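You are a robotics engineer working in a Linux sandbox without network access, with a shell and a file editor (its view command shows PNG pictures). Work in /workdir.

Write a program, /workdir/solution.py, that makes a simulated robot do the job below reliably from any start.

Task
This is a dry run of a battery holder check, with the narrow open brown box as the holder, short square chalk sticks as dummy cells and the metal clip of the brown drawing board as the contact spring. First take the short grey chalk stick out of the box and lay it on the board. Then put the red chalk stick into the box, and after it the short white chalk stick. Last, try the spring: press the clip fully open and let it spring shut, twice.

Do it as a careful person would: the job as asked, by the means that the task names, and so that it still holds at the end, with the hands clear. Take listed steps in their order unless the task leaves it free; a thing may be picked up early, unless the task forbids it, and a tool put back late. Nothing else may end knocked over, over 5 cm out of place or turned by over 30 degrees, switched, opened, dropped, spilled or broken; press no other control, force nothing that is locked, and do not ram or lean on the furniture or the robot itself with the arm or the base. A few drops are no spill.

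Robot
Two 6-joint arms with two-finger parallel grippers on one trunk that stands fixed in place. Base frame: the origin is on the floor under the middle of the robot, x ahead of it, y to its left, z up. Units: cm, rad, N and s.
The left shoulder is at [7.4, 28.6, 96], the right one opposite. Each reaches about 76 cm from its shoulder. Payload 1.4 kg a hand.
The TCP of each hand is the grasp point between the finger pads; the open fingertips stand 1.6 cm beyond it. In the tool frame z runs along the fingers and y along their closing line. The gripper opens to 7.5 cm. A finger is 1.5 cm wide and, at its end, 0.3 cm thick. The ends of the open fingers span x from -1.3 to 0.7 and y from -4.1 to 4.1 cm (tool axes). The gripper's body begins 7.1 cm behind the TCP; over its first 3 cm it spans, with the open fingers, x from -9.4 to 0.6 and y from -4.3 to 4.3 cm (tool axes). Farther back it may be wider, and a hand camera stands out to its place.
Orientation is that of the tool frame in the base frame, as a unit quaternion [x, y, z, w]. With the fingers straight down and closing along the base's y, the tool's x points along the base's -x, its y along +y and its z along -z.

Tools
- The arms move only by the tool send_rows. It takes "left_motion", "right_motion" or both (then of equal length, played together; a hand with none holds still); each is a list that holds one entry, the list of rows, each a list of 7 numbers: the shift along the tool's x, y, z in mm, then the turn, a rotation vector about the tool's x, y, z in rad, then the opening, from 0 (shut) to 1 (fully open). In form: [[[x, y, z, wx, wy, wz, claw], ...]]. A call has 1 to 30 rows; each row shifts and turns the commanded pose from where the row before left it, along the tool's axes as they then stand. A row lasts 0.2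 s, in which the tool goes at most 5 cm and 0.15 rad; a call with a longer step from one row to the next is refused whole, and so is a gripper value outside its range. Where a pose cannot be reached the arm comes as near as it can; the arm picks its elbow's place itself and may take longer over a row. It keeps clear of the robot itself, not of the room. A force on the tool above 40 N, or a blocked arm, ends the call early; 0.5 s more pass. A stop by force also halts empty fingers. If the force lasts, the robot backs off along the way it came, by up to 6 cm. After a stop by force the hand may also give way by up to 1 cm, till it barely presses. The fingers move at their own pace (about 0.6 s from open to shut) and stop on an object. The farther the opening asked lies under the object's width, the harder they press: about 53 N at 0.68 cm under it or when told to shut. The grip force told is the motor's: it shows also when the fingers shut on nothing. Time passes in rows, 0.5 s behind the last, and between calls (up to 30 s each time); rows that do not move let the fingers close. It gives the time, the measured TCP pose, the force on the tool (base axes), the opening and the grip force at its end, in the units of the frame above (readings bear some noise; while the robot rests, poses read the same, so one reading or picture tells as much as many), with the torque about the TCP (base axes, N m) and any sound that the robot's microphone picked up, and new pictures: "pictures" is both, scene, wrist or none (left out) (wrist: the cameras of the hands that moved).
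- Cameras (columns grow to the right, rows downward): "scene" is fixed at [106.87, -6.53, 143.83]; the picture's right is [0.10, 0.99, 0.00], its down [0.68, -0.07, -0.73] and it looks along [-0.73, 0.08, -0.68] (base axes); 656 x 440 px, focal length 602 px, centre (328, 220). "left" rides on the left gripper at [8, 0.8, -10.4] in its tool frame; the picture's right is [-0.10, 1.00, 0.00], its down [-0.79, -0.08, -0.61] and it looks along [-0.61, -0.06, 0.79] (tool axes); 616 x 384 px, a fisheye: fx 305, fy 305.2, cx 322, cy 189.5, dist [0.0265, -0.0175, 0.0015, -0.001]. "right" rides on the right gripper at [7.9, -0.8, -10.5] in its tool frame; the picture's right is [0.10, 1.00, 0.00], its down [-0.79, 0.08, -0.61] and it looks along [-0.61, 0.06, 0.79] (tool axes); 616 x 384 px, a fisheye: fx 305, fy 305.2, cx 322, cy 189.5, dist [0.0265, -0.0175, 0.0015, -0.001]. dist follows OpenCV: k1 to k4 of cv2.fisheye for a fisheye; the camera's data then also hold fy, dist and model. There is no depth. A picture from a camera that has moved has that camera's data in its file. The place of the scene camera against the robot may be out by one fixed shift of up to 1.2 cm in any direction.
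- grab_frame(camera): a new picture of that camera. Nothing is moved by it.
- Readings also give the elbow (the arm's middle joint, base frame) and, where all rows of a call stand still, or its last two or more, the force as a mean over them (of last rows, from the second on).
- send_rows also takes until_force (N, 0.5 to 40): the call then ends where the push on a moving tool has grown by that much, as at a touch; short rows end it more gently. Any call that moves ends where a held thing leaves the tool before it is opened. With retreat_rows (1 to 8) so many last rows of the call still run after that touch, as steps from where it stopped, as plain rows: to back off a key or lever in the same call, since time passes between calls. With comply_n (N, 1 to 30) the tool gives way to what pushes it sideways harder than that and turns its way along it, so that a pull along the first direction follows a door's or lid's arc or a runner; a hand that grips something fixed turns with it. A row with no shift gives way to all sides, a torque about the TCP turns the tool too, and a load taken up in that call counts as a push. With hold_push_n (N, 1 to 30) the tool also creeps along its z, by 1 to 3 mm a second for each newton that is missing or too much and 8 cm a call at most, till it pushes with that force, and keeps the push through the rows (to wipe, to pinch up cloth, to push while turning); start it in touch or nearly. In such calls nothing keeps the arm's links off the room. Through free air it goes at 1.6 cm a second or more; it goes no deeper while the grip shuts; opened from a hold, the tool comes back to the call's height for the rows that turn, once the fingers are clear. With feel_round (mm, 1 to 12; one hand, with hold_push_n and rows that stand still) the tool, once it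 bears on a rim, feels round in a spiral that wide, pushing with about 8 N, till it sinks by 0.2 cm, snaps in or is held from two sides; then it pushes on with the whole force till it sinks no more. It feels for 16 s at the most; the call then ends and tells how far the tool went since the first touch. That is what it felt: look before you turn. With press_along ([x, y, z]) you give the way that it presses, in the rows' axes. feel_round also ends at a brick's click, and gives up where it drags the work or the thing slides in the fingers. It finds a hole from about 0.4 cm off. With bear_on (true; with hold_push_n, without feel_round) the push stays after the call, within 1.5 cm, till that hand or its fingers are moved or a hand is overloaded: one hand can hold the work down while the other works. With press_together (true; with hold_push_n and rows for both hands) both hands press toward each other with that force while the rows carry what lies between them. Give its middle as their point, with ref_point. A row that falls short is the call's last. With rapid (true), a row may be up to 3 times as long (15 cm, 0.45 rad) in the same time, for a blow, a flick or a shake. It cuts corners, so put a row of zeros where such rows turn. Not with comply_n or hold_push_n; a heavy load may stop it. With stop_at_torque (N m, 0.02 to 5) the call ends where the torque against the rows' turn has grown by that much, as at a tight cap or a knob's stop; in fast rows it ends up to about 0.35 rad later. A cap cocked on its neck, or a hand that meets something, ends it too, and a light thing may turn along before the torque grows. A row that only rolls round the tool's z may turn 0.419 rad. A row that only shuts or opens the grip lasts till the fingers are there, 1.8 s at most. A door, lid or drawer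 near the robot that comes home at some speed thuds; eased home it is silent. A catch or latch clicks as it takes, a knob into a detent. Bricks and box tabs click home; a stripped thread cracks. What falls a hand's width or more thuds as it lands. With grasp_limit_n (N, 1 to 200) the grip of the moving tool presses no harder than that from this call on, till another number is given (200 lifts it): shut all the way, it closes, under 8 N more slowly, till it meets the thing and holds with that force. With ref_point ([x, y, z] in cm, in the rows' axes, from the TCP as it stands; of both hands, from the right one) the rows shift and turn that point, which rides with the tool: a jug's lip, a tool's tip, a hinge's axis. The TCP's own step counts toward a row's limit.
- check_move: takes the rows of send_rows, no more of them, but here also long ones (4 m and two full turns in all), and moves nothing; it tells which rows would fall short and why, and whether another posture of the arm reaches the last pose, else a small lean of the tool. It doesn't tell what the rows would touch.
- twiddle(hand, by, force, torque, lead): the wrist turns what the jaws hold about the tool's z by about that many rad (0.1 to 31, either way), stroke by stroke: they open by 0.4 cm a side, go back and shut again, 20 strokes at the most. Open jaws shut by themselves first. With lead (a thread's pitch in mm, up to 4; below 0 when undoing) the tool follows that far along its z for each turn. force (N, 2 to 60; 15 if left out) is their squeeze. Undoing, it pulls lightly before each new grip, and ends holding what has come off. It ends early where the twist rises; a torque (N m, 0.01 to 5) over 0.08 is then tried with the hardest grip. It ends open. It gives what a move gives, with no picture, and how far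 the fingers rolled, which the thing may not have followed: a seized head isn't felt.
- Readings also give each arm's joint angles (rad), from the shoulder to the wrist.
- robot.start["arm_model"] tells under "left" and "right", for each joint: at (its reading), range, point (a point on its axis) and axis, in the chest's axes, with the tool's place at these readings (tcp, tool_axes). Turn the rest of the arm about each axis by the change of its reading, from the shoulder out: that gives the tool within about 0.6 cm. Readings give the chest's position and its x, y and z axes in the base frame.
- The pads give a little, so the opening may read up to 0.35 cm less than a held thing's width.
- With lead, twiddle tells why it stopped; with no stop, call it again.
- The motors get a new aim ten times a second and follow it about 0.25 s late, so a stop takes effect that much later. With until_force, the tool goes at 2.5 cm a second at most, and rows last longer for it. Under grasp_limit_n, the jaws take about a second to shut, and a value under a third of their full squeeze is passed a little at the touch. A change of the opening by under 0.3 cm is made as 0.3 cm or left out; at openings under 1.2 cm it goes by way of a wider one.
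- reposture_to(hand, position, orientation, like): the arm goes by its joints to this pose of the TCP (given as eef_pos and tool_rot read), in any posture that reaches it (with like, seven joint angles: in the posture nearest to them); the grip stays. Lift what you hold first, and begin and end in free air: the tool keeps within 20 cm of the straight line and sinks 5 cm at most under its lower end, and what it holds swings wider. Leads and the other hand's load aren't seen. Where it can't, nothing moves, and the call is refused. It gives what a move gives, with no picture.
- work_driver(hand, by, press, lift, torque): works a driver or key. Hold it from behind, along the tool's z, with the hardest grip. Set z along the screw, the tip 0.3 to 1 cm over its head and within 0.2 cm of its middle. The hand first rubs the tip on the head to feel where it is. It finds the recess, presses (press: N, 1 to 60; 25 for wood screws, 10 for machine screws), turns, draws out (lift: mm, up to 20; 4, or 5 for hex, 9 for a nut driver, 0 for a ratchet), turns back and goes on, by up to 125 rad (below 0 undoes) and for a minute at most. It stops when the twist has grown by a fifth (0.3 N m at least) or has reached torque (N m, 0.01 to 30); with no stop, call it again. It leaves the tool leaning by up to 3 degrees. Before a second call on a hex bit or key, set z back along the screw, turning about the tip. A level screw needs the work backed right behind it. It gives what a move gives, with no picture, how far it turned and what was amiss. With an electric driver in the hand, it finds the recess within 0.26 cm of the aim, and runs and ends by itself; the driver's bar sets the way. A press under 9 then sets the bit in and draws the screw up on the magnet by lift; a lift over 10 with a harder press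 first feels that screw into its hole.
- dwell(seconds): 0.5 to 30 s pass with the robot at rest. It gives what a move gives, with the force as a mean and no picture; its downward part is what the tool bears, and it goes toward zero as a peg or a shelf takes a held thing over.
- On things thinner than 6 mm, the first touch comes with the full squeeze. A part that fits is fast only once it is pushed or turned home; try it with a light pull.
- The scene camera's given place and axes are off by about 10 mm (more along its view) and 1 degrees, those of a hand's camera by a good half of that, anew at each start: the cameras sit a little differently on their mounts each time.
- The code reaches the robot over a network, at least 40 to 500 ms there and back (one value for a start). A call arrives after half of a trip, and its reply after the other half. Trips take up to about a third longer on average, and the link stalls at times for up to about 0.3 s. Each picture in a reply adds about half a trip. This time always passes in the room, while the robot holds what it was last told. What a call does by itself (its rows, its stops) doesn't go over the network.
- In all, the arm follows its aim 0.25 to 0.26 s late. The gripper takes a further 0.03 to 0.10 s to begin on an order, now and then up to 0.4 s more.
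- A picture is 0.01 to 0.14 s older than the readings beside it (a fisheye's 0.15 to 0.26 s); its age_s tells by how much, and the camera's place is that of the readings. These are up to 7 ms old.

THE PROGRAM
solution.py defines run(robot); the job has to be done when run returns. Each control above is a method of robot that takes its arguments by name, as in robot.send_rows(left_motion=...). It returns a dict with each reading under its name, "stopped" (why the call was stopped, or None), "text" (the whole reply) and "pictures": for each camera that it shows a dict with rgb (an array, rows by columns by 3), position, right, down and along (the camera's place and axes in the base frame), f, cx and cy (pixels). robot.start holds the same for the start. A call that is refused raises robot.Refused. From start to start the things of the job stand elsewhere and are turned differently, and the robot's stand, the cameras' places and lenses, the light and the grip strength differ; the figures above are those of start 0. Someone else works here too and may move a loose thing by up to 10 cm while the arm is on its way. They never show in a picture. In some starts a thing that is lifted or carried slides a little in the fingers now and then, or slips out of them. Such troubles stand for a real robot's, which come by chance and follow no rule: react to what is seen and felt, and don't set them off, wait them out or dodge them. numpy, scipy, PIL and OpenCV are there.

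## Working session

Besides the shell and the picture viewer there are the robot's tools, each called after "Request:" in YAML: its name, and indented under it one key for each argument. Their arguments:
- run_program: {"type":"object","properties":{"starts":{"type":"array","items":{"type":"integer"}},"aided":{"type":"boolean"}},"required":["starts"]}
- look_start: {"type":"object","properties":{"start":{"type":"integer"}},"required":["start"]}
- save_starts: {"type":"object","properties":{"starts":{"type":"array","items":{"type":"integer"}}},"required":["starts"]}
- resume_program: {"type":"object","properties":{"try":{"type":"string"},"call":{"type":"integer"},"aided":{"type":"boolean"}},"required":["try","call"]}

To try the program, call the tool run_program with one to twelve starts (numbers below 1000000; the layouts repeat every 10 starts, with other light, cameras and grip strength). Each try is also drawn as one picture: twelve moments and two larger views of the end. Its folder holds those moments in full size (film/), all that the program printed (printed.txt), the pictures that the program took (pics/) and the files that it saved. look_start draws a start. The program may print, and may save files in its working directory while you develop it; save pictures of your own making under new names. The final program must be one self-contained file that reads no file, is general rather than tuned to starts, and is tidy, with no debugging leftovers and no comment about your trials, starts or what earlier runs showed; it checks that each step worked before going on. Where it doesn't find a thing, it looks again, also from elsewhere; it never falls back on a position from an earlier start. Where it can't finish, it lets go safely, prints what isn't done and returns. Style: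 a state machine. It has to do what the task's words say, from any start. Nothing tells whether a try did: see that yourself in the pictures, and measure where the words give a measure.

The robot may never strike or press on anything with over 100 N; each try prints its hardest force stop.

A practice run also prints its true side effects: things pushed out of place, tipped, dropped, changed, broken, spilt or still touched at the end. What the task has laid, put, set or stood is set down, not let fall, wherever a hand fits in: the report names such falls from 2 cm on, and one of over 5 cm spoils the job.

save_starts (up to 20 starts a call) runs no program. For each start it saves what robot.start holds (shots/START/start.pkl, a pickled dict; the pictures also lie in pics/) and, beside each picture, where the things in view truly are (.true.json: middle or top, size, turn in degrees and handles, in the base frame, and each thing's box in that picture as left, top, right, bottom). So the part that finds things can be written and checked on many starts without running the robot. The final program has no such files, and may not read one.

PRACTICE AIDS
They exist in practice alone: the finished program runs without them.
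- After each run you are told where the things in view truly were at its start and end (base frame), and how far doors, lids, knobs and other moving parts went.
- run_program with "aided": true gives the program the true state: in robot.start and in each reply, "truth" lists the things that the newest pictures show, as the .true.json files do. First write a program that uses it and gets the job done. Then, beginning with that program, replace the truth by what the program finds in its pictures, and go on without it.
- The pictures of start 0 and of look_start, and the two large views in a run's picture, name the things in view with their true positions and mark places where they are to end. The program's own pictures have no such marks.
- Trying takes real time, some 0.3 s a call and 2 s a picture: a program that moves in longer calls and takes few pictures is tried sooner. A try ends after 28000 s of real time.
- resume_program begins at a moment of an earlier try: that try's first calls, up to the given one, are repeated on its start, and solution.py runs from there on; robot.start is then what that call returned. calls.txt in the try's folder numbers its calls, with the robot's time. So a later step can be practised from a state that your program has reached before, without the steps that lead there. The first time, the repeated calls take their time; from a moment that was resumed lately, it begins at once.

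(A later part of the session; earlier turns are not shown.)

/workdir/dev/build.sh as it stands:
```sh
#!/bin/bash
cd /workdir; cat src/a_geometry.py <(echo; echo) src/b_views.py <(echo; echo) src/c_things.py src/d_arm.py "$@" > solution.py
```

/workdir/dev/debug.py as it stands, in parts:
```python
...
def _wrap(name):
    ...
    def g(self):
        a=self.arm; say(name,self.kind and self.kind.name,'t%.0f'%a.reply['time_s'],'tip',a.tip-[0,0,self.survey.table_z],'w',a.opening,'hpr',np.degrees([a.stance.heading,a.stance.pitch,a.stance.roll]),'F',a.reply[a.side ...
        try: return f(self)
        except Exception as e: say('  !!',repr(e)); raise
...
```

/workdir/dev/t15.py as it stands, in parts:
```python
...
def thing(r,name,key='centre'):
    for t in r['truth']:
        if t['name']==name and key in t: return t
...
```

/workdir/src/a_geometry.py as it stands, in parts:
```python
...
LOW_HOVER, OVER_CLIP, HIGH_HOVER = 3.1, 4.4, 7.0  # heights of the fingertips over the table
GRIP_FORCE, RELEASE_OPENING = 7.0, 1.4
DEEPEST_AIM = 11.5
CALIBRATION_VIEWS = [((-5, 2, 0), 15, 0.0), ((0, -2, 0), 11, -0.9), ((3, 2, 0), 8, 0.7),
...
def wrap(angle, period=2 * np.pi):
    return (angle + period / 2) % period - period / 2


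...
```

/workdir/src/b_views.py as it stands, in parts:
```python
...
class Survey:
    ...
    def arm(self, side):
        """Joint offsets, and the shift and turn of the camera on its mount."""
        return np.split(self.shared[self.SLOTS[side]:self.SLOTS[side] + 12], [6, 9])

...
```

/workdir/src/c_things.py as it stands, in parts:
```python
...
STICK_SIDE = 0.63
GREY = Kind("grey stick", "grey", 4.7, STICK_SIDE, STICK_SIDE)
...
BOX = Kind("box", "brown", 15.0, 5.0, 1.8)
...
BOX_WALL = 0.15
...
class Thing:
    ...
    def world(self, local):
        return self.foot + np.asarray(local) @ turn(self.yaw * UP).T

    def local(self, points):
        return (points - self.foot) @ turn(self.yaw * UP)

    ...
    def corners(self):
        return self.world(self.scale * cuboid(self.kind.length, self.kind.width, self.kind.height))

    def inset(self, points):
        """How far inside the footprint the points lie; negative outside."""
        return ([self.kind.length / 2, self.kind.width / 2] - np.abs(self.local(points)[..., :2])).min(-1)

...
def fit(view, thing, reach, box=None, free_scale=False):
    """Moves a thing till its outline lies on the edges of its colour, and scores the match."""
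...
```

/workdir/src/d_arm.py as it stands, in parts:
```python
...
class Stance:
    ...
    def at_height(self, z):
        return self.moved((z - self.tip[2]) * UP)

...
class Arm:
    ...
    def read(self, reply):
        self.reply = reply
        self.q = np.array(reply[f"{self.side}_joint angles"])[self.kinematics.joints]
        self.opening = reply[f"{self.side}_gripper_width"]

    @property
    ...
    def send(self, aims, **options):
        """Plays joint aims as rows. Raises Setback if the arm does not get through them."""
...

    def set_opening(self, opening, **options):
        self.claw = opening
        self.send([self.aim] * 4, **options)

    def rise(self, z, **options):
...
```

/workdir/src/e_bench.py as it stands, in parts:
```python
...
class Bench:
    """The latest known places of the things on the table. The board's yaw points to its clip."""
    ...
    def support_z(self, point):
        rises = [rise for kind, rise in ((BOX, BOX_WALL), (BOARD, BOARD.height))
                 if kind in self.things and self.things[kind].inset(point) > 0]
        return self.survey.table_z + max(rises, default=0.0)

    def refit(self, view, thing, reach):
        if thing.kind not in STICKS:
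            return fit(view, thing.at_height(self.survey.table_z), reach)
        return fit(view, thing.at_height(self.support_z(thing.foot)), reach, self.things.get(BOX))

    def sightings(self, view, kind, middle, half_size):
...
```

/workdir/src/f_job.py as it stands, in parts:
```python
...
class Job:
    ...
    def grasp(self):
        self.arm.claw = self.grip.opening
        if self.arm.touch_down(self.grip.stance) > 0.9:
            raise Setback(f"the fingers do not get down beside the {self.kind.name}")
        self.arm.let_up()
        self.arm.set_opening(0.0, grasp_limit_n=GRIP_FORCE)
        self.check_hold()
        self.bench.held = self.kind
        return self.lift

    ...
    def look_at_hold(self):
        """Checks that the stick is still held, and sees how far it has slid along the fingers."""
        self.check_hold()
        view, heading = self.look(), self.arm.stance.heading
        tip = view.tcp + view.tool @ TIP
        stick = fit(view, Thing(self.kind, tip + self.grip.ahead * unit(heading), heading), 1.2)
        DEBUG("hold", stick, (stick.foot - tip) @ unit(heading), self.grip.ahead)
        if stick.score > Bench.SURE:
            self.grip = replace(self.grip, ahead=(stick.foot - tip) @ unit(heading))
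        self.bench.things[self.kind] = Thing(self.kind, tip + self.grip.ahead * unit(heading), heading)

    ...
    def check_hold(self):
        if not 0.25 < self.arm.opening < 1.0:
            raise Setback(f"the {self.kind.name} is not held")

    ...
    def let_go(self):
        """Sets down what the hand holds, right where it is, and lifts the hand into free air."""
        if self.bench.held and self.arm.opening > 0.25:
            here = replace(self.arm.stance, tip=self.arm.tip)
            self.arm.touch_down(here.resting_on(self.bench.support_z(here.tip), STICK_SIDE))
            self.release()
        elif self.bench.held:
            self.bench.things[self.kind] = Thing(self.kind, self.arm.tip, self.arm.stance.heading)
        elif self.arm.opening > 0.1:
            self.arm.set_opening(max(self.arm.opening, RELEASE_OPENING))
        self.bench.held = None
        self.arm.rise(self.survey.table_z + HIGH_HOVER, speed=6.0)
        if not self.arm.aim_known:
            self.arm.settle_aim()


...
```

```bash
cd /workdir; python - <<'EOF'
p='src/a_geometry.py'; s=open(p).read()
s=s.replace("GRIP_FORCE, RELEASE_OPENING = 7.0, 1.4\n","""LOOSE_OPENING = 1.25
PINCH_OPENINGS = np.linspace(0.64, 0.612, 16)  # any narrower, and the gripper may use its full force
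PINCH_FORCE, HOLD_FORCE = 1.7, 0.7
""")
s=s.replace("RELEASE_OPENING","LOOSE_OPENING")
open(p,'w').write(s)
p='src/d_arm.py'; s=open(p).read()
s=s.replace("""        self.opening = reply[f"{self.side}_gripper_width"]
""","""        self.opening, self.squeeze = reply[f"{self.side}_gripper_width"], reply[f"{self.side}_grasp_force"]
""")
s=s.replace("""    def set_opening(self, opening, **options):
        self.claw = opening
        self.send([self.aim] * 4, **options)
""","""    def set_opening(self, opening):
        self.claw = opening
        self.send([self.aim])

    def pinch(self):
        \"\"\"Closes just to a stick's width, again and again till the fingers bear on it: chalk takes little more.\"\"\"
        for opening in PINCH_OPENINGS:
            self.set_opening(LOOSE_OPENING)
            self.set_opening(opening)
            if self.squeeze > PINCH_FORCE or self.opening < STICK_SIDE - 0.04:
                return
""")
open(p,'w').write(s)
p='src/e_bench.py'; s=open(p).read()
s=s.replace("RELEASE_OPENING","LOOSE_OPENING")
s=s.replace("""        return fit(view, thing.at_height(self.support_z(thing.foot)), reach, self.things.get(BOX))
""","""        return self.within_walls(fit(view, thing.at_height(self.support_z(thing.foot)), reach, self.things.get(BOX)))

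    def within_walls(self, stick):
        \"\"\"A stick in the box, moved as far as it takes to lie between the walls, which may hide its ends.\"\"\"
        box = self.things.get(BOX)
        if box is None or box.inset(stick.foot) < 0.3:
            return stick
        room = np.array([BOX.length, BOX.width]) / 2 - BOX_WALL
        askew = wrap(stick.yaw - box.yaw - np.pi / 2, np.pi)
        if stick.kind is GREY and abs(askew) < 0.15:
            stick = replace(stick, yaw=stick.yaw - askew)
        middle = box.local(stick.foot)
        play = np.maximum(room - (box.local(stick.corners()) - middle)[:, :2].max(0), 0)
        return replace(stick, foot=box.world([*np.clip(middle[:2], -play, play), middle[2]]))
""")
open(p,'w').write(s)
p='src/f_job.py'; s=open(p).read()
s=s.replace("RELEASE_OPENING","LOOSE_OPENING")
s=s.replace("""        self.arm.set_opening(0.0, grasp_limit_n=GRIP_FORCE)
""","""        self.arm.pinch()
""")
s=s.replace("""        if not 0.25 < self.arm.opening < 1.0:
""","""        if self.arm.squeeze < HOLD_FORCE:
""")
s=s.replace("if self.bench.held and self.arm.opening > 0.25:","if self.bench.held and self.arm.squeeze > HOLD_FORCE:")
s=s.replace("if stick.score > Bench.SURE:\n            self.grip","if stick.score > Bench.SURE and stick.seen > 0.3:\n            self.grip")
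open(p,'w').write(s)
p='dev/debug.py'; s=open(p).read()
s=s.replace("'w',a.opening,","'w',a.opening,a.squeeze,")
open(p,'w').write(s)
EOF
dev/build.sh src/e_bench.py src/f_job.py dev/debug.py; python -c "import solution"
cat > dev/log.sh <<'EOF'
#!/bin/bash
# compact view of a run's log: log.sh RUN [first,last]
grep -v "true:" /workdir/runs/$1*/out.txt | sed -e 's/ stick//' -e 's/  */ /g' -e 's/\[ /[/g' -e 's/ \]/]/g' | cut -c1-${3:-150} | sed -n "${2:-1,400}p"
EOF
chmod +x dev/log.sh
```

```text
(no output)
```

Request:
run_program:
  starts: [0]
  aided: true

```text
start 0: the program ran to its end; ended at 294 s after 145 calls; force stops 0; side effects: none; picture: runs/029_start0/film.png
truly, at the start (base frame, cm): grey pastel stick middle [63.0, -19.0, 76.5], turned 0.0 degrees; drawing board top [49.8, 16.4, 76.4], turned -176.0 degrees; sanguine pastel stick middle [43.8, -15.2, 76.3], turned -47.0 degrees; willow box top [63.0, -19.0, 76.1], turned -90.0 degrees; white pastel stick middle [52.5, -20.3, 76.3], turned 3.0 degrees; drawing board clip middle [50.9, 1.0, 77.4], turned to -0.0 degrees (shut 0.0, open 32.0); drawing board middle [49.9, 15.2, 76.9], turned -176.0 degrees; willow charcoal box middle [63.0, -19.0, 76.9], turned -90.0 degrees
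truly, at the end (base frame, cm): grey pastel stick middle [48.6, 8.4, 76.7], turned 45.0 degrees; drawing board top [50.6, 15.5, 76.4], turned -175.0 degrees; sanguine pastel stick middle [63.7, -22.0, 76.5], turned -90.0 degrees; willow box top [63.2, -18.9, 76.1], turned -90.0 degrees; white pastel stick middle [63.7, -15.3, 76.5], turned -90.0 degrees; drawing board clip middle [52.1, 0.2, 77.4], turned to -0.0 degrees (shut 0.0, open 32.0); drawing board middle [50.7, 14.3, 76.9], turned -175.0 degrees
truly, parts that move: drawing board clip turns from 0 (shut) to 32 (open) degrees: -0 at the start, -0 to 32 on the way, -0 at the end; compass leg turns from 0 (shut) to 45 (open) degrees: 0 at the start, 0 to 0 on the way, 0 at the end
setback in find_stick: a pose is out of the right arm's reach
setback in find_stick: a pose is out of the right arm's reach
setback in find_stick: a pose is out of the right arm's reach
The job is done.
```

```bash
cd /workdir && wc -l src/*.py dev/* 2>/dev/null; cat src/a_geometry.py src/b_views.py
```

```text
   142 src/a_geometry.py
   287 src/b_views.py
   175 src/c_things.py
   209 src/d_arm.py
   170 src/e_bench.py
   282 src/f_job.py
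   115 dev/ba.py
    37 dev/base.py
     2 dev/build.sh
    30 dev/cam.py
    29 dev/debug.py
    31 dev/e1.py
    33 dev/e2.py
    77 dev/gt.py
    37 dev/kin.py
     3 dev/log.sh
     9 dev/sheet.py
    20 dev/t1.py
    15 dev/t10.py
    17 dev/t11.py
    17 dev/t12.py
    23 dev/t13.py
    16 dev/t14.py
    37 dev/t15.py
     9 dev/t2.py
    20 dev/t3.py
     9 dev/t4.py
    22 dev/t5.py
    13 dev/t6.py
    17 dev/t7.py
    17 dev/t8.py
    21 dev/t9.py
    26 dev/x3.py
    24 dev/x4.py
    52 dev/x5.py
     2 dev/x6.py
    37 dev/xbase.py
  2082 total
"""Dry run of a battery holder check with three chalk sticks, a box and a drawing board's clip.

The arms' readings are some degrees off, so every wrist picture is matched to the grain of the
table, which calibrates the arms and cameras as the job goes on. Things are found by colour and
outline, and the fingers are steered to them by sight. Lengths are in cm, angles in rad.
"""
import itertools
from contextlib import suppress
from dataclasses import dataclass, replace
from functools import cached_property

import cv2
import numpy as np
from scipy.spatial.transform import Rotation

UP = np.array([0.0, 0.0, 1.0])
FINGERS_DOWN = np.diag([-1.0, 1.0, -1.0])
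TABLE_GUESS = 76.0
ROW_TIME = 0.2

# The hand, in its tool frame.
FULL_OPENING = 7.5
TIP = np.array([0.1, 0.0, 1.6])
FINGER_APEX = np.array([0.6, 0.15, 1.6])
FINGER_FRONT = 0.65
FINGER_SECTIONS = [(1.6, -0.4, 0.3), (0.65, -1.45, 0.45), (-0.9, -2.6, 0.75), (-2.6, -3.5, 1.45),
                   (-5.2, -5.1, 2.55), (-6.2, -9.4, 2.55)]  # z, rear x, thickness

# The way of working.
WORK_MIDDLE, WORK_HALF_SIZE, FARTHEST = np.array([48.0, 0.0, 0.0]), 36.0, 68.0
LOW_HOVER, OVER_CLIP, HIGH_HOVER = 3.1, 4.4, 7.0  # heights of the fingertips over the table
LOOSE_OPENING = 1.25
PINCH_OPENINGS = np.linspace(0.64, 0.612, 16)  # any narrower, and the gripper may use its full force
PINCH_FORCE, HOLD_FORCE = 1.7, 0.7
DEEPEST_AIM = 11.5
CALIBRATION_VIEWS = [((-5, 2, 0), 15, 0.0), ((0, -2, 0), 11, -0.9), ((3, 2, 0), 8, 0.7),
                     ((-3, 8, 0), 12, 0.3), ((0, 12, 0), 9, -0.4), ((-6, 4, 0), 17, -0.3)]  # shift, height, turn


# ---------------------------------------------------------------------------------- geometry

def turn(vector):
    """Rotation matrix of a rotation vector."""
    return cv2.Rodrigues(np.asarray(vector, float))[0]


def turn_vector(matrix):
    return cv2.Rodrigues(np.ascontiguousarray(matrix, float))[0].ravel()


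def unit(angle):
    return np.array([np.cos(angle), np.sin(angle), 0.0])


def wrap(angle, period=2 * np.pi):
    return (angle + period / 2) % period - period / 2


def ramp(value, low, high):
    return np.clip((value - low) / (high - low), 0.0, 1.0)


def skew(vectors):
    return np.cross(np.eye(3), vectors[..., None, :])


def attitude(heading, pitch=0.0, roll=0.0):
    """Tool axes that close across `heading`, pitched along that line and rolled about it."""
    return turn(heading * UP) @ turn([roll, 0, 0]) @ turn([0, -pitch, 0]) @ FINGERS_DOWN


def cuboid(length, width, height):
    return np.array(list(itertools.product((-length / 2, length / 2), (-width / 2, width / 2), (0.0, height))))


def finger_sections(opening):
    """Corners of the fingers' cross-sections in the tool frame: [finger, section, corner, xyz]."""
    return np.array([[[(x, side * (opening / 2 + y), z) for x in (rear, FINGER_FRONT) for y in (0, thickness)]
                      for z, rear, thickness in FINGER_SECTIONS] for side in (-1, 1)])


class Kinematics:
    """One arm's joint model, in the base frame."""

    MIN_ELBOW = 0.6
    JOINT_MARGIN = 0.05

    def __init__(self, start, side):
        model = start["arm_model"][side]
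        chest, origin = np.array(start["chest axes"], float).T, np.array(start["chest position"], float)
        self.joints = [i for i, axis in enumerate(model["axis"]) if np.any(axis)]
        self.rest = np.array(model["at"])[self.joints]
        self.low, self.high = (np.array(model["range"])[self.joints] + [self.JOINT_MARGIN, -self.JOINT_MARGIN]).T
        self.low[2] = self.MIN_ELBOW
        self.points = np.array(model["point"])[self.joints] @ chest.T + origin
        self.axes = np.array(model["axis"])[self.joints] @ chest.T
        self.axes /= np.linalg.norm(self.axes, axis=1, keepdims=True)
        self.tcp = chest @ model["tcp"] + origin
        self.tool = nearest_rotation(chest @ np.array(model["tool_axes"]).T)

    def chain(self, q):
        """TCP, tool axes, and each joint's axis and point."""
        rotation, shift, axes, points = np.eye(3), np.zeros(3), [], []
        for axis, point, angle in zip(self.axes, self.points, q - self.rest):
            axes.append(rotation @ axis)
            points.append(rotation @ point + shift)
            rotation = rotation @ turn(axis * angle)
            shift = points[-1] - rotation @ point
        return rotation @ self.tcp + shift, rotation @ self.tool, np.array(axes), np.array(points)

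    def forward(self, q):
        return self.chain(q)[:2]

    def inverse(self, tcp, tool, q, offsets):
        """Joint readings that bring the tool to a pose, given the readings' offsets; None if out of reach."""
        last = np.inf
        for _ in range(40):
            at, rotation, axes, points = self.chain(q + offsets)
            error = np.r_[tcp - at, 20 * turn_vector(tool @ rotation.T)]
            size = np.linalg.norm(error)
            if size < 0.01:
                return q
            if abs(last - size) < 0.01 * size:
                break
            last = size
            jacobian = np.vstack([np.cross(axes, at - points).T, 20 * axes.T])
            step = np.linalg.solve(jacobian.T @ jacobian + 0.05 * np.eye(6), jacobian.T @ error)
            q = np.clip(q + step * min(1.0, 0.6 / np.abs(step).max()), self.low, self.high)
        return None

    def bearing(self, point):
        return np.arctan2(point[1] - self.points[0, 1], point[0] - self.points[0, 0])

    def radius(self, point):
        return np.linalg.norm((point - self.points[0])[:2])


def nearest_rotation(matrix):
    u, _, vt = np.linalg.svd(matrix)
    return u @ vt


# ---------------------------------------------------------------------------------- pictures

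class View:
    """A picture with its camera model and the best estimate of where it was taken from."""

    FISHEYE_RIM = 1.04

    def __init__(self, picture, side=None, q=None, opening=None):
        self.rgb, self.side, self.q, self.opening = picture["rgb"], side, q, opening
        self.focal = np.array([picture["f"], picture.get("fy", picture["f"])])
        self.centre = np.array([picture["cx"], picture["cy"]]) - 0.5
        self.distortion = picture["dist"] if picture.get("model") == "fisheye" else None
        self.told_place = np.array(picture["position"], float)
        self.told_axes = nearest_rotation(np.array([picture["right"], picture["down"], picture["along"]]).T)
        self.place, self.axes = self.told_place, self.told_axes
        self.tcp = self.tool = None
        self.own = np.zeros(6)  # shift and turn of this picture that the arm's model does not explain
        self.shown = np.ones(self.rgb.shape[:2], np.float32)

    def project(self, points):
        local = (points - self.place) @ self.axes
        if self.distortion is None:
            scale = 1 / np.maximum(local[..., 2], 1e-3)
        else:
            off_axis = np.maximum(np.hypot(local[..., 0], local[..., 1]), 1e-9)
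            angle = np.arctan2(off_axis, local[..., 2])
            bent = angle * np.polyval([*self.distortion[::-1], 1.0], np.minimum(angle, self.FISHEYE_RIM) ** 2)
            scale = bent / off_axis
        return self.centre + self.focal * local[..., :2] * scale[..., None]

    def sample(self, points, *images):
        """Values of the images at a 2-d array of points; zero outside the picture."""
        pixels = self.project(points).astype(np.float32)
        return [cv2.remap(image, pixels, None, cv2.INTER_LINEAR) for image in images]

    def mask_hand(self):
        """Marks what the fingers, the hand's body and the fisheye's dark rim cover."""
        self.shown[:] = 0
        cv2.circle(self.shown, np.int32(self.centre), int(self.FISHEYE_RIM * self.focal[0]), 1, -1)
        parts = [finger[i:i + 2].reshape(-1, 3) for finger in finger_sections(self.opening) for i in range(5)]
        parts += [cuboid(10.0, 1.0, 3.5) + [-4.3, y, -9.3] for y in np.arange(-5.0, 5.5)]
        for part in parts:
            hull = cv2.convexHull(np.int32(np.round(self.project(self.tcp + part @ self.tool.T))))
            cv2.fillConvexPoly(self.shown, hull, 0)
            cv2.polylines(self.shown, [hull], True, 0, 5)

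    @cached_property
    def colours(self):
        """How well each pixel fits each kind of surface, from 0 to 1."""
        r, g, b = cv2.split(cv2.GaussianBlur(self.rgb.astype(np.float32), (0, 0), 0.7) + 6)
        redness, yellowness = np.log(r / g), np.log(g / b)
        sure = (yellowness > 0.9) & (redness < 0.5) & (r > 70)
        table_r, table_gb = (np.median(r[sure]), np.median((g - b)[sure])) if sure.sum() > 500 else (190.0, 110.0)
        red = ramp(redness, 0.5, 0.68) * (1 - ramp(g / table_r, 0.42, 0.55))
        plain = 1 - ramp(redness + yellowness, 0.22, 0.4)
        glare = np.maximum(ramp(r / table_r, 0.95, 1.1), ramp((g - b) / table_gb, 0.45, 0.65))
        wood, light = (1 - red) * (1 - plain), b / table_r
        return {"table": wood * np.maximum(ramp(yellowness, 0.6, 0.9), glare),
                "brown": wood * (1 - ramp(yellowness, 0.45, 1.15)) * (1 - glare),
                "red": red,
                "metal": plain,
                "white": plain * ramp(light, 0.5, 0.7),
                "grey": plain * ramp(light, 0.15, 0.25) * (1 - ramp(light, 0.85, 1.0))}

    def grain(self, grid):
        """The table's fine pattern on a grid of points, and where it can be trusted."""
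        green, table, shown = self.sample(grid, self.rgb[..., 1].astype(np.float32), self.colours["table"], self.shown)
        cm_per_pixel = ((grid - self.place) ** 2).sum(-1) / (self.place[2] - grid[..., 2]) / self.focal[0]
        good = cv2.erode(np.float32((table > 0.5) & (shown > 0.99) & (cm_per_pixel < 0.32)), np.ones((5, 5)))
        level = np.log(green + 10) * good
        fine, coarse = (cv2.GaussianBlur(level, (0, 0), s) / (cv2.GaussianBlur(good, (0, 0), s) + 1e-6)
                        for s in (1.2, 6))
        return np.clip(fine - coarse, -0.1, 0.1) * good, good


def peak_offset(scores):
    """Sub-pixel offset of a correlation's peak from its middle, and its sharpness; None if there is no clear one."""
    i, j = np.unravel_index(scores.argmax(), scores.shape)
    if scores[i, j] < 0.55 or min(i, j) == 0 or max(i, j) == len(scores) - 1:
        return None
    near = scores[i - 1:i + 2, j - 1:j + 2].astype(float)
    slope = np.array([near[2, 1] - near[0, 1], near[1, 2] - near[1, 0]]) / 2
    twist = (near[2, 2] + near[0, 0] - near[2, 0] - near[0, 2]) / 4
    bend = -np.array([[np.diff(near[:, 1], 2)[0], twist], [twist, np.diff(near[1], 2)[0]]])
    if np.linalg.eigvalsh(bend)[0] < 1e-4:
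        return None
    offset = np.array([i, j]) - len(scores) // 2 + np.clip(np.linalg.solve(bend, slope), -1, 1)
    return offset, np.linalg.cholesky(bend / (1.05 - near[1, 1])).T


def match_grain(first, second, table_z, reach):
    """Patches of table seen in both views: their rays in each camera's frame, and their weights."""
    cell, half = 0.1, 20
    grid = flat_grid(first.place + 10 * first.axes[:, 2], 24, cell, table_z)
    (one, one_good), (two, two_good) = first.grain(grid), second.grain(grid)
    wide = half + int(reach / cell)
    found = []
    for i, j in itertools.product(range(wide, len(grid) - wide, half), repeat=2):
        patch = np.s_[i - half:i + half, j - half:j + half]
        if min(one_good[patch].mean(), two_good[patch].mean()) > 0.8:
            around = two[i - wide:i + wide, j - wide:j + wide]
            peak = peak_offset(cv2.matchTemplate(around, one[patch], cv2.TM_CCOEFF_NORMED))
            if peak:
                found.append((grid[i, j], grid[i, j] + cell * np.r_[peak[0], 0], peak[1] * 3 / cell))
    if len(found) < 8:
        return None
    here, there, weights = map(np.array, zip(*found))
    return (here - first.place) @ first.axes, (there - second.place) @ second.axes, weights


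def flat_grid(centre, half_size, cell, z):
    steps = np.arange(-half_size, half_size, cell)
    return np.stack(np.meshgrid(centre[0] + steps, centre[1] + steps, [z], indexing="ij"), -1)[:, :, 0]


def fingertip_pixels(views):
    """The two open fingers' apexes, from pictures in which only the background changes; None if unclear."""
    view = views[-1]
    brightest = np.max([cv2.GaussianBlur(v.rgb[..., 0].astype(np.float32), (0, 0), 0.6) for v in views], axis=0)
    expected, apexes = view.project(view.tcp + apex_points(view.opening) @ view.tool.T), []
    for x, y in np.int32(expected):
        window = brightest[y - 50:y + 50, x - 50:x + 50]
        finger, background = np.percentile(window, 3), np.median(window[:25])
        _, labels, stats, _ = cv2.connectedComponentsWithStats(np.uint8(window < 0.6 * finger + 0.4 * background))
        if background < 1.5 * finger + 15 or len(stats) < 2:
            return None
        rows, columns = np.nonzero(labels == 1 + stats[1:, cv2.CC_STAT_AREA].argmax())
        top = rows.min()
        column = columns[rows < top + 3].mean()
        pointed = np.sum(rows == top + 3) < 12 and 7 < np.sum(rows == top + 12) < 20
        if top == 0 or abs(column - 50) > 36 or not pointed:
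            return None
        apexes.append([x - 50 + column, y - 50 + top - 0.5])
    span, expected_span = complex(*np.diff(apexes, axis=0)[0]), complex(*np.diff(expected, axis=0)[0])
    size, tilt = abs(span / expected_span), np.angle(span / expected_span)
    return np.array(apexes) if abs(size - 1) < 0.15 and abs(tilt) < 0.05 else None


def apex_points(opening):
    return (FINGER_APEX + [0, opening / 2, 0]) * [[1, -1, 1], [1, 1, 1]]


class Survey:
    """Bundle adjustment of both arms' joint offsets, the cameras' places and the table's height."""

    ARM_SPREAD = [0.02, 0.03, 0.04, 0.06, 0.06, 0.05] + [0.7] * 3 + [0.012] * 3  # joints, mount shift, mount turn
    WRIST_SPREAD = [0.1] * 3 + [0.004] * 3
    SCENE_SPREAD = [1.5] * 3 + [0.025] * 3
    SLOTS = {"left": 1, "right": 13}
    SHARED = 25

    def __init__(self, kinematics):
        self.kinematics, self.scene = kinematics, None
        self.views, self.matches, self.fingertips = [], {}, {}
        self.shared = np.zeros(self.SHARED)  # the table's height, then each arm's twelve numbers
        self.scene_height = None

    @property
    def table_z(self):
        return TABLE_GUESS + self.shared[0]

    def arm(self, side):
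        """Joint offsets, and the shift and turn of the camera on its mount."""
        return np.split(self.shared[self.SLOTS[side]:self.SLOTS[side] + 12], [6, 9])

    def begin(self, scene):
        self.scene, self.views = scene, [scene]

    def knows(self, side):
        """Whether the fingertips were seen and three of the hand's pictures are tied to others."""
        return side in self.fingertips and len({view for view, _ in self.matches if view.side == side}) >= 3

    def set_scale(self, scale):
        """Takes in that things on the table look `scale` times their true size to the scene camera."""
        self.scene_height = (self.scene.place[2] - self.table_z) / scale
        self.adjust()

    def scene_view(self, picture):
        view = View(picture)
        view.place, view.axes = self.scene.place, self.scene.axes
        return view

    def add(self, view):
        """Ties a wrist picture to the scene picture and to its neighbours."""
        apart = [(np.linalg.norm(other.place - view.place), i) for i, other in enumerate(self.views) if other.side]
        partners = [self.scene] + [self.views[i] for distance, i in sorted(apart) if 2 < distance < 25][:2]
        known = sum(other.side == view.side for other, _ in self.matches)
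        self.views.append(view)
        for reach in (7.0, 1.5, 0.5) if known < 4 else (2.0, 0.5):
            for other in partners:
                self.matches.pop((view, other), None)
                match = match_grain(view, other, self.table_z, reach)
                if match:
                    self.matches[view, other] = match
            misfits = self.adjust()
        for other in partners:
            if misfits.get((view, other), 0) > 1.5:
                del self.matches[view, other]
                self.adjust()
        self.find_fingertips(view.side)
        view.mask_hand()

    def find_fingertips(self, side):
        """Fixes the camera's place on the hand by where it sees the fingertips."""
        views = [view for view in self.views if view.side == side and view.opening > FULL_OPENING - 0.1]
        if views[-1:] == self.views[-1:] and (len(views) < 6 or side not in self.fingertips):
            pixels = fingertip_pixels(views)
            if pixels is not None:
                self.fingertips[side] = views[-1], pixels
                self.adjust()

    def pose(self, view):
        """Updates a view's pose. Returns the derivative of its shift and turn by the shared numbers."""
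        derivative = np.zeros((6, self.SHARED))
        place, axes = view.told_place, view.told_axes
        if view.side:
            offsets, shift, twist = self.arm(view.side)
            read_tcp, read_tool = self.kinematics[view.side].forward(view.q)
            tcp, tool, joint_axes, joint_points = self.kinematics[view.side].chain(view.q + offsets)
            place = tcp + tool @ (read_tool.T @ (place - read_tcp) + shift)
            axes = tool @ turn(twist) @ read_tool.T @ axes
            slot = self.SLOTS[view.side]
            derivative[:, slot:slot + 6] = np.vstack([np.cross(joint_axes, place - joint_points).T, joint_axes.T])
            derivative[:, slot + 6:slot + 12] = np.kron(np.eye(2), tool)
            view.tcp, view.tool = place + view.own[:3] + turn(view.own[3:]) @ (tcp - place), turn(view.own[3:]) @ tool
        view.place, view.axes = place + view.own[:3], turn(view.own[3:]) @ axes
        return derivative

    def adjust(self):
        """Robust Gauss-Newton steps over all that was seen. Returns each pair of views' typical misfit."""
        spread = np.concatenate([[2.0], self.ARM_SPREAD * 2]
                                + [self.WRIST_SPREAD if view.side else self.SCENE_SPREAD for view in self.views])
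        columns = {view: self.SHARED + 6 * i + np.arange(6) for i, view in enumerate(self.views)}
        misfits = {}
        for tolerance in (12, 5, 2, 1.2, 1.2):
            derivatives = {view: self.pose(view) for view in self.views}
            terms = list(self.anchors())
            for pair, (*rays, weights) in self.matches.items():
                gap, jacobian = self.table_gap(pair, rays, derivatives)
                gap = np.einsum("nij,nj->ni", weights, gap)
                size = np.linalg.norm(gap, axis=1)
                misfits[pair], trust = np.median(size), 1 / np.hypot(1, size / tolerance)
                jacobian = (weights @ jacobian * trust[:, None, None]).reshape(2 * len(gap), -1)
                terms.append((np.r_[:self.SHARED, columns[pair[0]], columns[pair[1]]],
                              (gap * trust[:, None]).ravel(), jacobian))
            values = np.concatenate([self.shared] + [view.own for view in self.views])
            normal, gradient = np.diag(spread ** -2), values / spread ** 2
            for used, residual, jacobian in terms:
                normal[np.ix_(used, used)] += jacobian.T @ jacobian
                gradient[used] += jacobian.T @ residual
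            values = values - np.linalg.solve(normal, gradient)
            self.shared = values[:self.SHARED]
            for view in self.views:
                view.own = values[columns[view]]
        for view in self.views:
            self.pose(view)
        return misfits

    def table_gap(self, pair, rays, derivatives):
        """How far apart matched rays meet the table, with the derivative by the shared and both views' numbers."""
        gap, shared, own = 0, 0, []
        for view, local, sign in zip(pair, rays, (1, -1)):
            ray = local @ view.axes.T
            slope, drop = ray / ray[:, 2:], self.table_z - view.place[2]
            gap = gap + sign * (view.place + slope * drop)[:, :2]
            by_shift = sign * (np.eye(3) - slope[:, :, None] * UP)[:, :2]
            own.append(np.concatenate([by_shift, -by_shift @ skew(slope * drop)], axis=2))
            shared = shared + own[-1] @ derivatives[view]
            shared[:, :, 0] += sign * slope[:, :2]
        return gap, np.concatenate([shared] + own, axis=2)

    def anchors(self):
        """The scale from the board's size and the fingertips' pixels, as (columns, residual, derivative)."""
        if self.scene_height:
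            spread = 0.3
            residual = self.scene.place[2] - self.table_z - self.scene_height
            yield [0, self.SHARED + 2], np.array([residual]) / spread, np.array([[-1.0, 1.0]]) / spread
        for side, (view, pixels) in self.fingertips.items():
            spread, step = 0.7, 1e-3
            tips = view.tcp + apex_points(view.opening) @ view.tool.T
            seen = view.project(tips)
            motions = [np.tile(axis, (2, 1)) for axis in view.tool.T]
            motions += [np.cross(axis, tips - view.place) for axis in view.tool.T]
            jacobian = np.array([(view.project(tips - step * motion) - seen).ravel() / step for motion in motions]).T
            yield self.SLOTS[side] + np.arange(6, 12), (seen - pixels).ravel() / spread, jacobian / spread
```

```bash
cd /workdir && cat src/c_things.py
```

```text
# ------------------------------------------------------------------------------------ things

@dataclass(frozen=True)
class Kind:
    name: str
    colour: str
    length: float
    width: float
    height: float


STICK_SIDE = 0.63
GREY = Kind("grey stick", "grey", 4.7, STICK_SIDE, STICK_SIDE)
RED = Kind("red stick", "red", 6.5, STICK_SIDE, STICK_SIDE)
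WHITE = Kind("white stick", "white", 5.6, STICK_SIDE, STICK_SIDE)
STICKS = (GREY, RED, WHITE)
BOX = Kind("box", "brown", 15.0, 5.0, 1.8)
BOARD = Kind("board", "brown", 35.0, 25.0, 0.4)
BOX_WALL = 0.15
HOMES = {GREY: BOARD, RED: BOX, WHITE: BOX}

# The clip, in the board's frame.
CLIP_PARTS = [(14.5, 0.0, 5.0, 9.0, 1.9), (16.7, 0.0, 1.8, 5.8, 3.3)]  # x, y, length, width, height: jaw and tail
CLIP_TOUCH = (17.25, 0.0, 3.25)
CLIP_STROKE = (0.62, 1.25)  # how far the tail's edge goes outward and down
JAW_WIDTH, JAW_SHUT = 9.0, 1.3


@dataclass(frozen=True, eq=False)
class Thing:
    """A block that lies flat, with the middle of its underside at `foot` and its length along `yaw`."""

    kind: Kind
    foot: np.ndarray
    yaw: float
    score: float = 0.0
    seen: float = 0.0
    scale: float = 1.0

    def world(self, local):
        return self.foot + np.asarray(local) @ turn(self.yaw * UP).T

    def local(self, points):
        return (points - self.foot) @ turn(self.yaw * UP)

    def at_height(self, z):
        return replace(self, foot=np.r_[self.foot[:2], z])

    def corners(self):
        return self.world(self.scale * cuboid(self.kind.length, self.kind.width, self.kind.height))

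    def inset(self, points):
        """How far inside the footprint the points lie; negative outside."""
        return ([self.kind.length / 2, self.kind.width / 2] - np.abs(self.local(points)[..., :2])).min(-1)

    def gap(self, points):
        """Distance from the block of the nearest of the points; negative if one is inside or under it."""
        local = self.local(points)
        beyond = np.c_[np.abs(local[:, :2]) - [self.kind.length / 2, self.kind.width / 2],
                       local[:, 2] - self.kind.height]
        return (np.linalg.norm(np.maximum(beyond, 0), axis=1) + np.minimum(beyond.max(1), 0)).min()

    def part(self, x, y, length, width, height):
        return Thing(Kind("part", "", length, width, height), self.world([x, y, 0]), self.yaw)


def outline(view, corners):
    """Points around a convex body's outline as the view sees it, at its middle height, with outward normals."""
    level = (corners[:, 2].min() + corners[:, 2].max()) / 2
    flat = view.place + (corners - view.place) * ((view.place[2] - level) / (view.place[2] - corners[:, 2:]))
    hull = flat[cv2.convexHull(np.float32(flat[:, :2]), returnPoints=False).ravel()]
    edges = np.roll(hull, -1, axis=0) - hull
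    lengths = np.linalg.norm(edges, axis=1)
    points, normals = [], []
    for start, edge, length in zip(hull, edges, lengths):
        if length > 0.015 * lengths.sum():
            count = max(5, int(120 * length / lengths.sum()))
            points.append(start + np.linspace(0.12, 0.88, count)[:, None] * edge)
            normals.append(np.tile(np.cross(edge, UP) / length, (count, 1)))
    return np.vstack(points), np.vstack(normals)


def hidden(view, thing, points, box):
    """Which points of a thing's outline the clip or a wall of the box may hide from the view."""
    if thing.kind is BOARD:
        return np.abs(thing.local(points)[:, 1]) < JAW_WIDTH / 2 + 1
    if box is None:
        return np.zeros(len(points), bool)
    rim_z = box.foot[2] + BOX.height
    at_rim = points + (view.place - points) * ((rim_z - points[:, 2:]) / (view.place[2] - points[:, 2:]))
    return np.where(box.inset(points) > -0.3, box.inset(at_rim) < 0.35, box.inset(at_rim) > -0.2)


def fit(view, thing, reach, box=None, free_scale=False):
    """Moves a thing till its outline lies on the edges of its colour, and scores the match."""
    colour = view.colours[thing.kind.colour]
    band = 0.25 if thing.kind.width < 1 else 0.4
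    cell = band / 6
    for span in np.maximum(reach * np.array([1, 1, 0.5, 0.3, 0.2]), 0.3):
        points, normals = outline(view, thing.corners())
        steps = cell * np.arange(-round(span / cell) - 6, round(span / cell) + 7)
        value, shown = view.sample(points[:, None] + steps[:, None] * normals[:, None], colour, view.shown)
        drop = cv2.filter2D(value, -1, np.float32([[1, 2, 3, 4, 5, 6, 0, -6, -5, -4, -3, -2, -1]]) / 21)
        drop = (drop * (cv2.erode(shown, np.ones((1, 13))) > 0.99) * (1 - 0.25 * (steps / span) ** 2))[:, 6:-6]
        offset = steps[6:-6][drop.argmax(1)]
        used = (drop.max(1) > 0.22) & ~hidden(view, thing, points, box)
        arms = points - thing.foot
        rows = np.c_[normals[:, :2], np.cross(arms, normals)[:, 2], (arms * normals).sum(1) * free_scale][used]
        change = np.zeros(4)
        for tolerance in span * np.array([2, 0.6, 0.3, 0.2]):
            weighted = rows.T / (1 + ((offset[used] - rows @ change) / tolerance) ** 2)
            change = np.linalg.solve(weighted @ rows + np.diag([0.3, 0.3, 1, 1]), weighted @ offset[used])
        thing = replace(thing, foot=thing.foot + [*change[:2], 0], yaw=thing.yaw + change[2],
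                        scale=thing.scale * (1 + change[3]))
    return scored(view, thing, box)


def scored(view, thing, box=None):
    """The thing with how much of its outline the view shows, and how well its four sides match there."""
    points, normals = outline(view, thing.corners())
    steps = np.array([-0.3, 0.4]) if thing.kind.width < 1 else np.array([-0.6, 0.6])
    value, shown = view.sample(points[:, None] + steps[:, None] * normals[:, None],
                               view.colours[thing.kind.colour], view.shown)
    known = (shown.min(1) > 0.99) & ~hidden(view, thing, points, box)
    sides = np.round((np.arctan2(normals[:, 1], normals[:, 0]) - thing.yaw) / (np.pi / 2)) % 4
    contrast = value[:, 0] - value[:, 1]
    matches = [contrast[side].mean() for side in known & (sides == np.arange(4)[:, None]) if side.sum() > 2] or [0.0]
    return replace(thing, score=0.6 * np.mean(matches) + 0.4 * min(matches), seen=known.mean())


def candidates(view, kind, middle, half_size, table_z, count=4):
    """The places in a square of the table that look most like the kind of thing."""
    cell, ring = (0.2, 0.6) if kind.width < 1 else (kind.length / 35, kind.length / 10)
    grid = flat_grid(middle, half_size, cell, table_z + kind.height / 2)
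    value, shown = view.sample(grid, view.colours[kind.colour], view.shown)
    signed = (2 * value - 1) * shown
    size = int((np.hypot(kind.length, kind.width) / 2 + 2 * ring) / cell)
    stencil = np.stack(np.meshgrid(*[cell * np.arange(-size, size + 1)] * 2, [0], indexing="ij"), -1)[:, :, 0]
    yaws, scores = np.linspace(0, np.pi, 30, endpoint=False), []
    for yaw in yaws:
        inset = Thing(kind, np.zeros(3), yaw).inset(stencil)
        inside, around = inset >= 0, (inset < -ring / 2) & (inset > -1.5 * ring)
        kernel = np.float32(inside / inside.sum() - around / around.sum())
        scores.append(cv2.filter2D(signed, -1, kernel, borderType=cv2.BORDER_CONSTANT))
    best, best_yaw = np.max(scores, axis=0), yaws[np.argmax(scores, axis=0)]
    for _ in range(count):
        at = np.unravel_index(best.argmax(), best.shape)
        if best[at] > 0.6:
            yield Thing(kind, np.r_[grid[at][:2], table_z], best_yaw[at])
        best[np.linalg.norm(grid - grid[at], axis=-1) < kind.length / 2] = 0


def board_grid(board, along, across, height):
    return board.world(np.stack(np.meshgrid(along, across, [height], indexing="ij"), -1)[:, :, 0])


def facing_clip(view, board):
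    """The board, turned so that its yaw points to the end that shows more metal."""
    def metal(turned):
        return view.sample(board_grid(turned, np.arange(12.5, 16, 0.5), np.arange(-3, 3.5), 1.0),
                           view.colours["metal"])[0].mean()

    return max((board, replace(board, yaw=wrap(board.yaw + np.pi))), key=metal)


def jaw_height(view, board):
    """How high the clip's jaw stands over the table, from how wide it looks to a camera above it."""
    cell = 0.04
    grid = board_grid(board, np.arange(10.0, 16.0, 0.1), np.arange(-8.0, 8.0, cell), JAW_SHUT)
    metal, = view.sample(grid, view.colours["metal"] * view.shown)
    width = max(np.sort((metal > 0.5).sum(1))[-3:].mean() * cell, cell)
    camera = view.place[2] - board.foot[2]
    return camera - (camera - JAW_SHUT) * JAW_WIDTH / width
```

```bash
cd /workdir && cat src/d_arm.py
```

```text
# -------------------------------------------------------------------------------------- arms

class Setback(Exception):
    """A step did not work and has to be tried again."""


@dataclass(frozen=True, eq=False)
class Stance:
    """Where the point between the fingertips is to be, and how the hand is to stand there."""

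    tip: np.ndarray
    heading: float
    pitch: float = 0.0
    roll: float = 0.0

    @property
    def tool(self):
        return attitude(self.heading, self.pitch, self.roll)

    def moved(self, shift):
        return replace(self, tip=self.tip + shift)

    def at_height(self, z):
        return self.moved((z - self.tip[2]) * UP)

    def fingers(self, opening):
        """Points all over the fingers' lower ends."""
        sections = finger_sections(opening)[:, :4]
        rings = np.concatenate(np.linspace(sections[:, :-1], sections[:, 1:], 6), axis=1)
        points = np.linspace(rings[:, :, :2], rings[:, :, 2:], 6).reshape(-1, 3)
        return self.tip + (points - TIP) @ self.tool.T

    def resting_on(self, z, opening):
        return self.moved((z - self.fingers(opening)[:, 2].min()) * UP)


class Arm:
    """One arm, steered by the true pose of its fingertips, with its joints' friction made up for."""

    FRICTION = np.radians([0.17, 0.8, 0.4, 0.25, 0.2, 0.3])  # how far each joint trails its aim
    WRIST_SWING = 1.95
    LEANS = sorted(itertools.product(np.arange(0, 0.75, 0.06), np.arange(0, 0.55, 0.06)),
                   key=lambda lean: np.hypot(lean[0], 1.6 * lean[1]))

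    def __init__(self, robot, side, survey):
        self.robot, self.side, self.survey = robot, side, survey
        self.kinematics = survey.kinematics[side]
        self.outside = 1 if side == "left" else -1
        self.read(robot.start)
        self.aim, self.aim_known, self.claw = self.q, False, FULL_OPENING
        self.own_shift = np.zeros(3)
        self.stance = Stance(self.tip, 0.0)

    def read(self, reply):
        self.reply = reply
        self.q = np.array(reply[f"{self.side}_joint angles"])[self.kinematics.joints]
        self.opening, self.squeeze = reply[f"{self.side}_gripper_width"], reply[f"{self.side}_grasp_force"]

    @property
    def offsets(self):
        return self.survey.arm(self.side)[0]

    @property
    def tip(self):
        return self.pose(self.q)[0]

    def pose(self, q):
        tcp, tool = self.kinematics.forward(q + self.offsets)
        return tcp + tool @ TIP + self.own_shift, tool

    def solve(self, stance):
        seed = self.q.copy()
        seed[0], seed[5] = self.kinematics.bearing(stance.tip), wrap(self.kinematics.bearing(stance.tip) - stance.heading)
        return self.kinematics.inverse(stance.tip - self.own_shift - stance.tool @ TIP, stance.tool, seed, self.offsets)

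    def reaching(self, stance, headroom=0.0, keep_pitch=False):
        """The stance with the least further lean that brings it, and the way up from it, into reach; or None."""
        outward = wrap(self.kinematics.bearing(stance.tip) - stance.heading)
        if abs(outward) > self.WRIST_SWING:
            return None
        for pitch, roll in self.LEANS:
            if not (keep_pitch and pitch) and stance.pitch + pitch < 0.8:
                leaned = replace(stance, pitch=stance.pitch + pitch, roll=stance.roll + np.copysign(roll, outward))
                if all(self.solve(leaned.moved(rise * UP)) is not None for rise in {headroom, 0.0}):
                    return leaned
        return None

    def joints_for(self, stance):
        leaned = self.reaching(stance)
        if leaned is None:
            raise Setback(f"a pose is out of the {self.side} arm's reach")
        return self.solve(leaned)

    def path(self, first, last, speed):
        """Joint angles, row by row, that take the fingertips along a straight line."""
        (start, start_tool), (end, end_tool) = self.pose(first), self.pose(last)
        angle = max(np.linalg.norm(turn_vector(end_tool @ start_tool.T)), np.abs(last - first).max() / 1.2)
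        count = int(np.ceil(max(np.linalg.norm(end - start) / (speed * ROW_TIME), angle / 0.11, 1)))
        for share in np.arange(1, count + 1) / count:
            q = first + share * (last - first)
            for _ in range(4):
                tcp, tool, axes, points = self.kinematics.chain(q + self.offsets)
                tip = tcp + tool @ TIP
                error = start + share * (end - start) - tip - self.own_shift
                q = q + np.linalg.pinv(np.cross(axes, tip - points).T) @ error
                q = np.clip(q, self.kinematics.low, self.kinematics.high)
            yield q

    def eased(self, aims):
        """The aims, with more put between those that lie too far apart for one row."""
        for first, last in zip([self.aim] + aims, aims):
            (start, start_tool), (end, end_tool) = self.kinematics.forward(first), self.kinematics.forward(last)
            size = max(np.linalg.norm(end - start) / 4.0, np.linalg.norm(turn_vector(end_tool @ start_tool.T)) / 0.135)
            yield from np.linspace(first, last, int(size) + 2)[1:]

    def send(self, aims, **options):
        """Plays joint aims as rows. Raises Setback if the arm does not get through them."""
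        aims = list(self.eased(aims))
        while aims:
            rows, poses = [], [self.kinematics.forward(aim) for aim in [self.aim] + aims[:30]]
            for (start, start_tool), (end, end_tool) in zip(poses, poses[1:]):
                step = np.r_[10 * (end - start) @ start_tool, turn_vector(start_tool.T @ end_tool)]
                rows.append([*step.tolist(), self.claw / FULL_OPENING])
            self.read(self.robot.send_rows(**{f"{self.side}_motion": [rows]}, **options))
            self.aim, aims = aims[:30][-1], aims[30:]
            if self.reply["stopped"] or "out of reach" in self.reply["text"]:
                self.aim, self.aim_known, self.stance = self.q, False, replace(self.stance, tip=self.tip)
                raise Setback(self.reply["stopped"] or f"the {self.side} arm fell short")

    def go(self, *stances, speed=12.0, opening=None):
        """Moves through the stances on straight lines and comes to rest."""
        self.claw = self.claw if opening is None else opening
        q, lead, aims = self.q, np.clip(self.aim - self.q, -self.FRICTION, self.FRICTION), []
        for goal in [self.joints_for(stance) for stance in stances]:
            for step in self.path(q, goal, speed):
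                lead = np.clip(lead + 5 * (step - q), -self.FRICTION, self.FRICTION)
                q = step
                aims.append(q + lead)
        self.stance = stances[-1]
        self.send(aims + aims[-1:])

    def travel(self, stance, level, **options):
        """Goes to a stance, crossing no lower than the given height."""
        way = []
        if np.linalg.norm((stance.tip - self.tip)[:2]) > 2 or abs(stance.heading - self.stance.heading) > 0.3:
            ends = (replace(self.stance, tip=self.tip), stance)
            way = [end.at_height(level) for end in ends if end.tip[2] < level - 0.3]
        self.go(*way, stance, **options)

    def bear(self, stance, speed):
        """Moves the aim on to a stance beyond what the fingers touch, without letting up."""
        self.send(list(self.path(self.aim, self.joints_for(stance), speed)))

    def touch_down(self, stance):
        """Lowers the fingertips till they bear lightly on what is under them. Returns how far above the stance."""
        self.go(stance.moved(0.8 * UP), stance.moved(-1.1 * UP), speed=4.0)
        if self.tip[2] < stance.tip[2] - 0.6:
            self.bear(stance.moved(-2.0 * UP), 4.0)
        return self.tip[2] - stance.tip[2]

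    def let_up(self):
        self.send([self.q])

    def set_opening(self, opening):
        self.claw = opening
        self.send([self.aim])

    def pinch(self):
        """Closes just to a stick's width, again and again till the fingers bear on it: chalk takes little more."""
        for opening in PINCH_OPENINGS:
            self.set_opening(LOOSE_OPENING)
            self.set_opening(opening)
            if self.squeeze > PINCH_FORCE or self.opening < STICK_SIDE - 0.04:
                return

    def rise(self, z, **options):
        here = replace(self.stance, tip=self.tip)
        self.go(here.at_height(max(z, here.tip[2])), **options)

    def settle_aim(self):
        """Makes the commanded pose known again by an absolute move to where the hand is. Only in free air."""
        tcp, tool = self.kinematics.forward(self.q)
        self.aim, like = self.q, np.zeros(7)
        like[self.kinematics.joints] = self.q
        self.read(self.robot.reposture_to(hand=self.side, position=tcp.tolist(), like=like.tolist(),
                                          orientation=Rotation.from_matrix(tool).as_quat().tolist()))
        self.aim_known = True

    def park(self):
        rest = Stance(self.kinematics.points[0] + [19, 10 * self.outside, 5], 0.0)
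        if np.linalg.norm(self.tip - rest.tip) > 3:
            self.travel(rest, self.survey.table_z + 10, speed=15.0, opening=FULL_OPENING)

    def picture(self):
        """A picture from the resting hand, placed by the arm's model."""
        self.send([self.aim], pictures="wrist")
        view = View(self.reply["pictures"][self.side], self.side, self.q, self.opening)
        self.survey.pose(view)
        view.mask_hand()
        return view

    def surveyed_picture(self):
        """A picture whose place is refined by the table's grain, and the hand's with it."""
        view = self.picture()
        self.survey.add(view)
        self.own_shift = self.own_shift + view.tcp + view.tool @ TIP - self.tip
        return view
```

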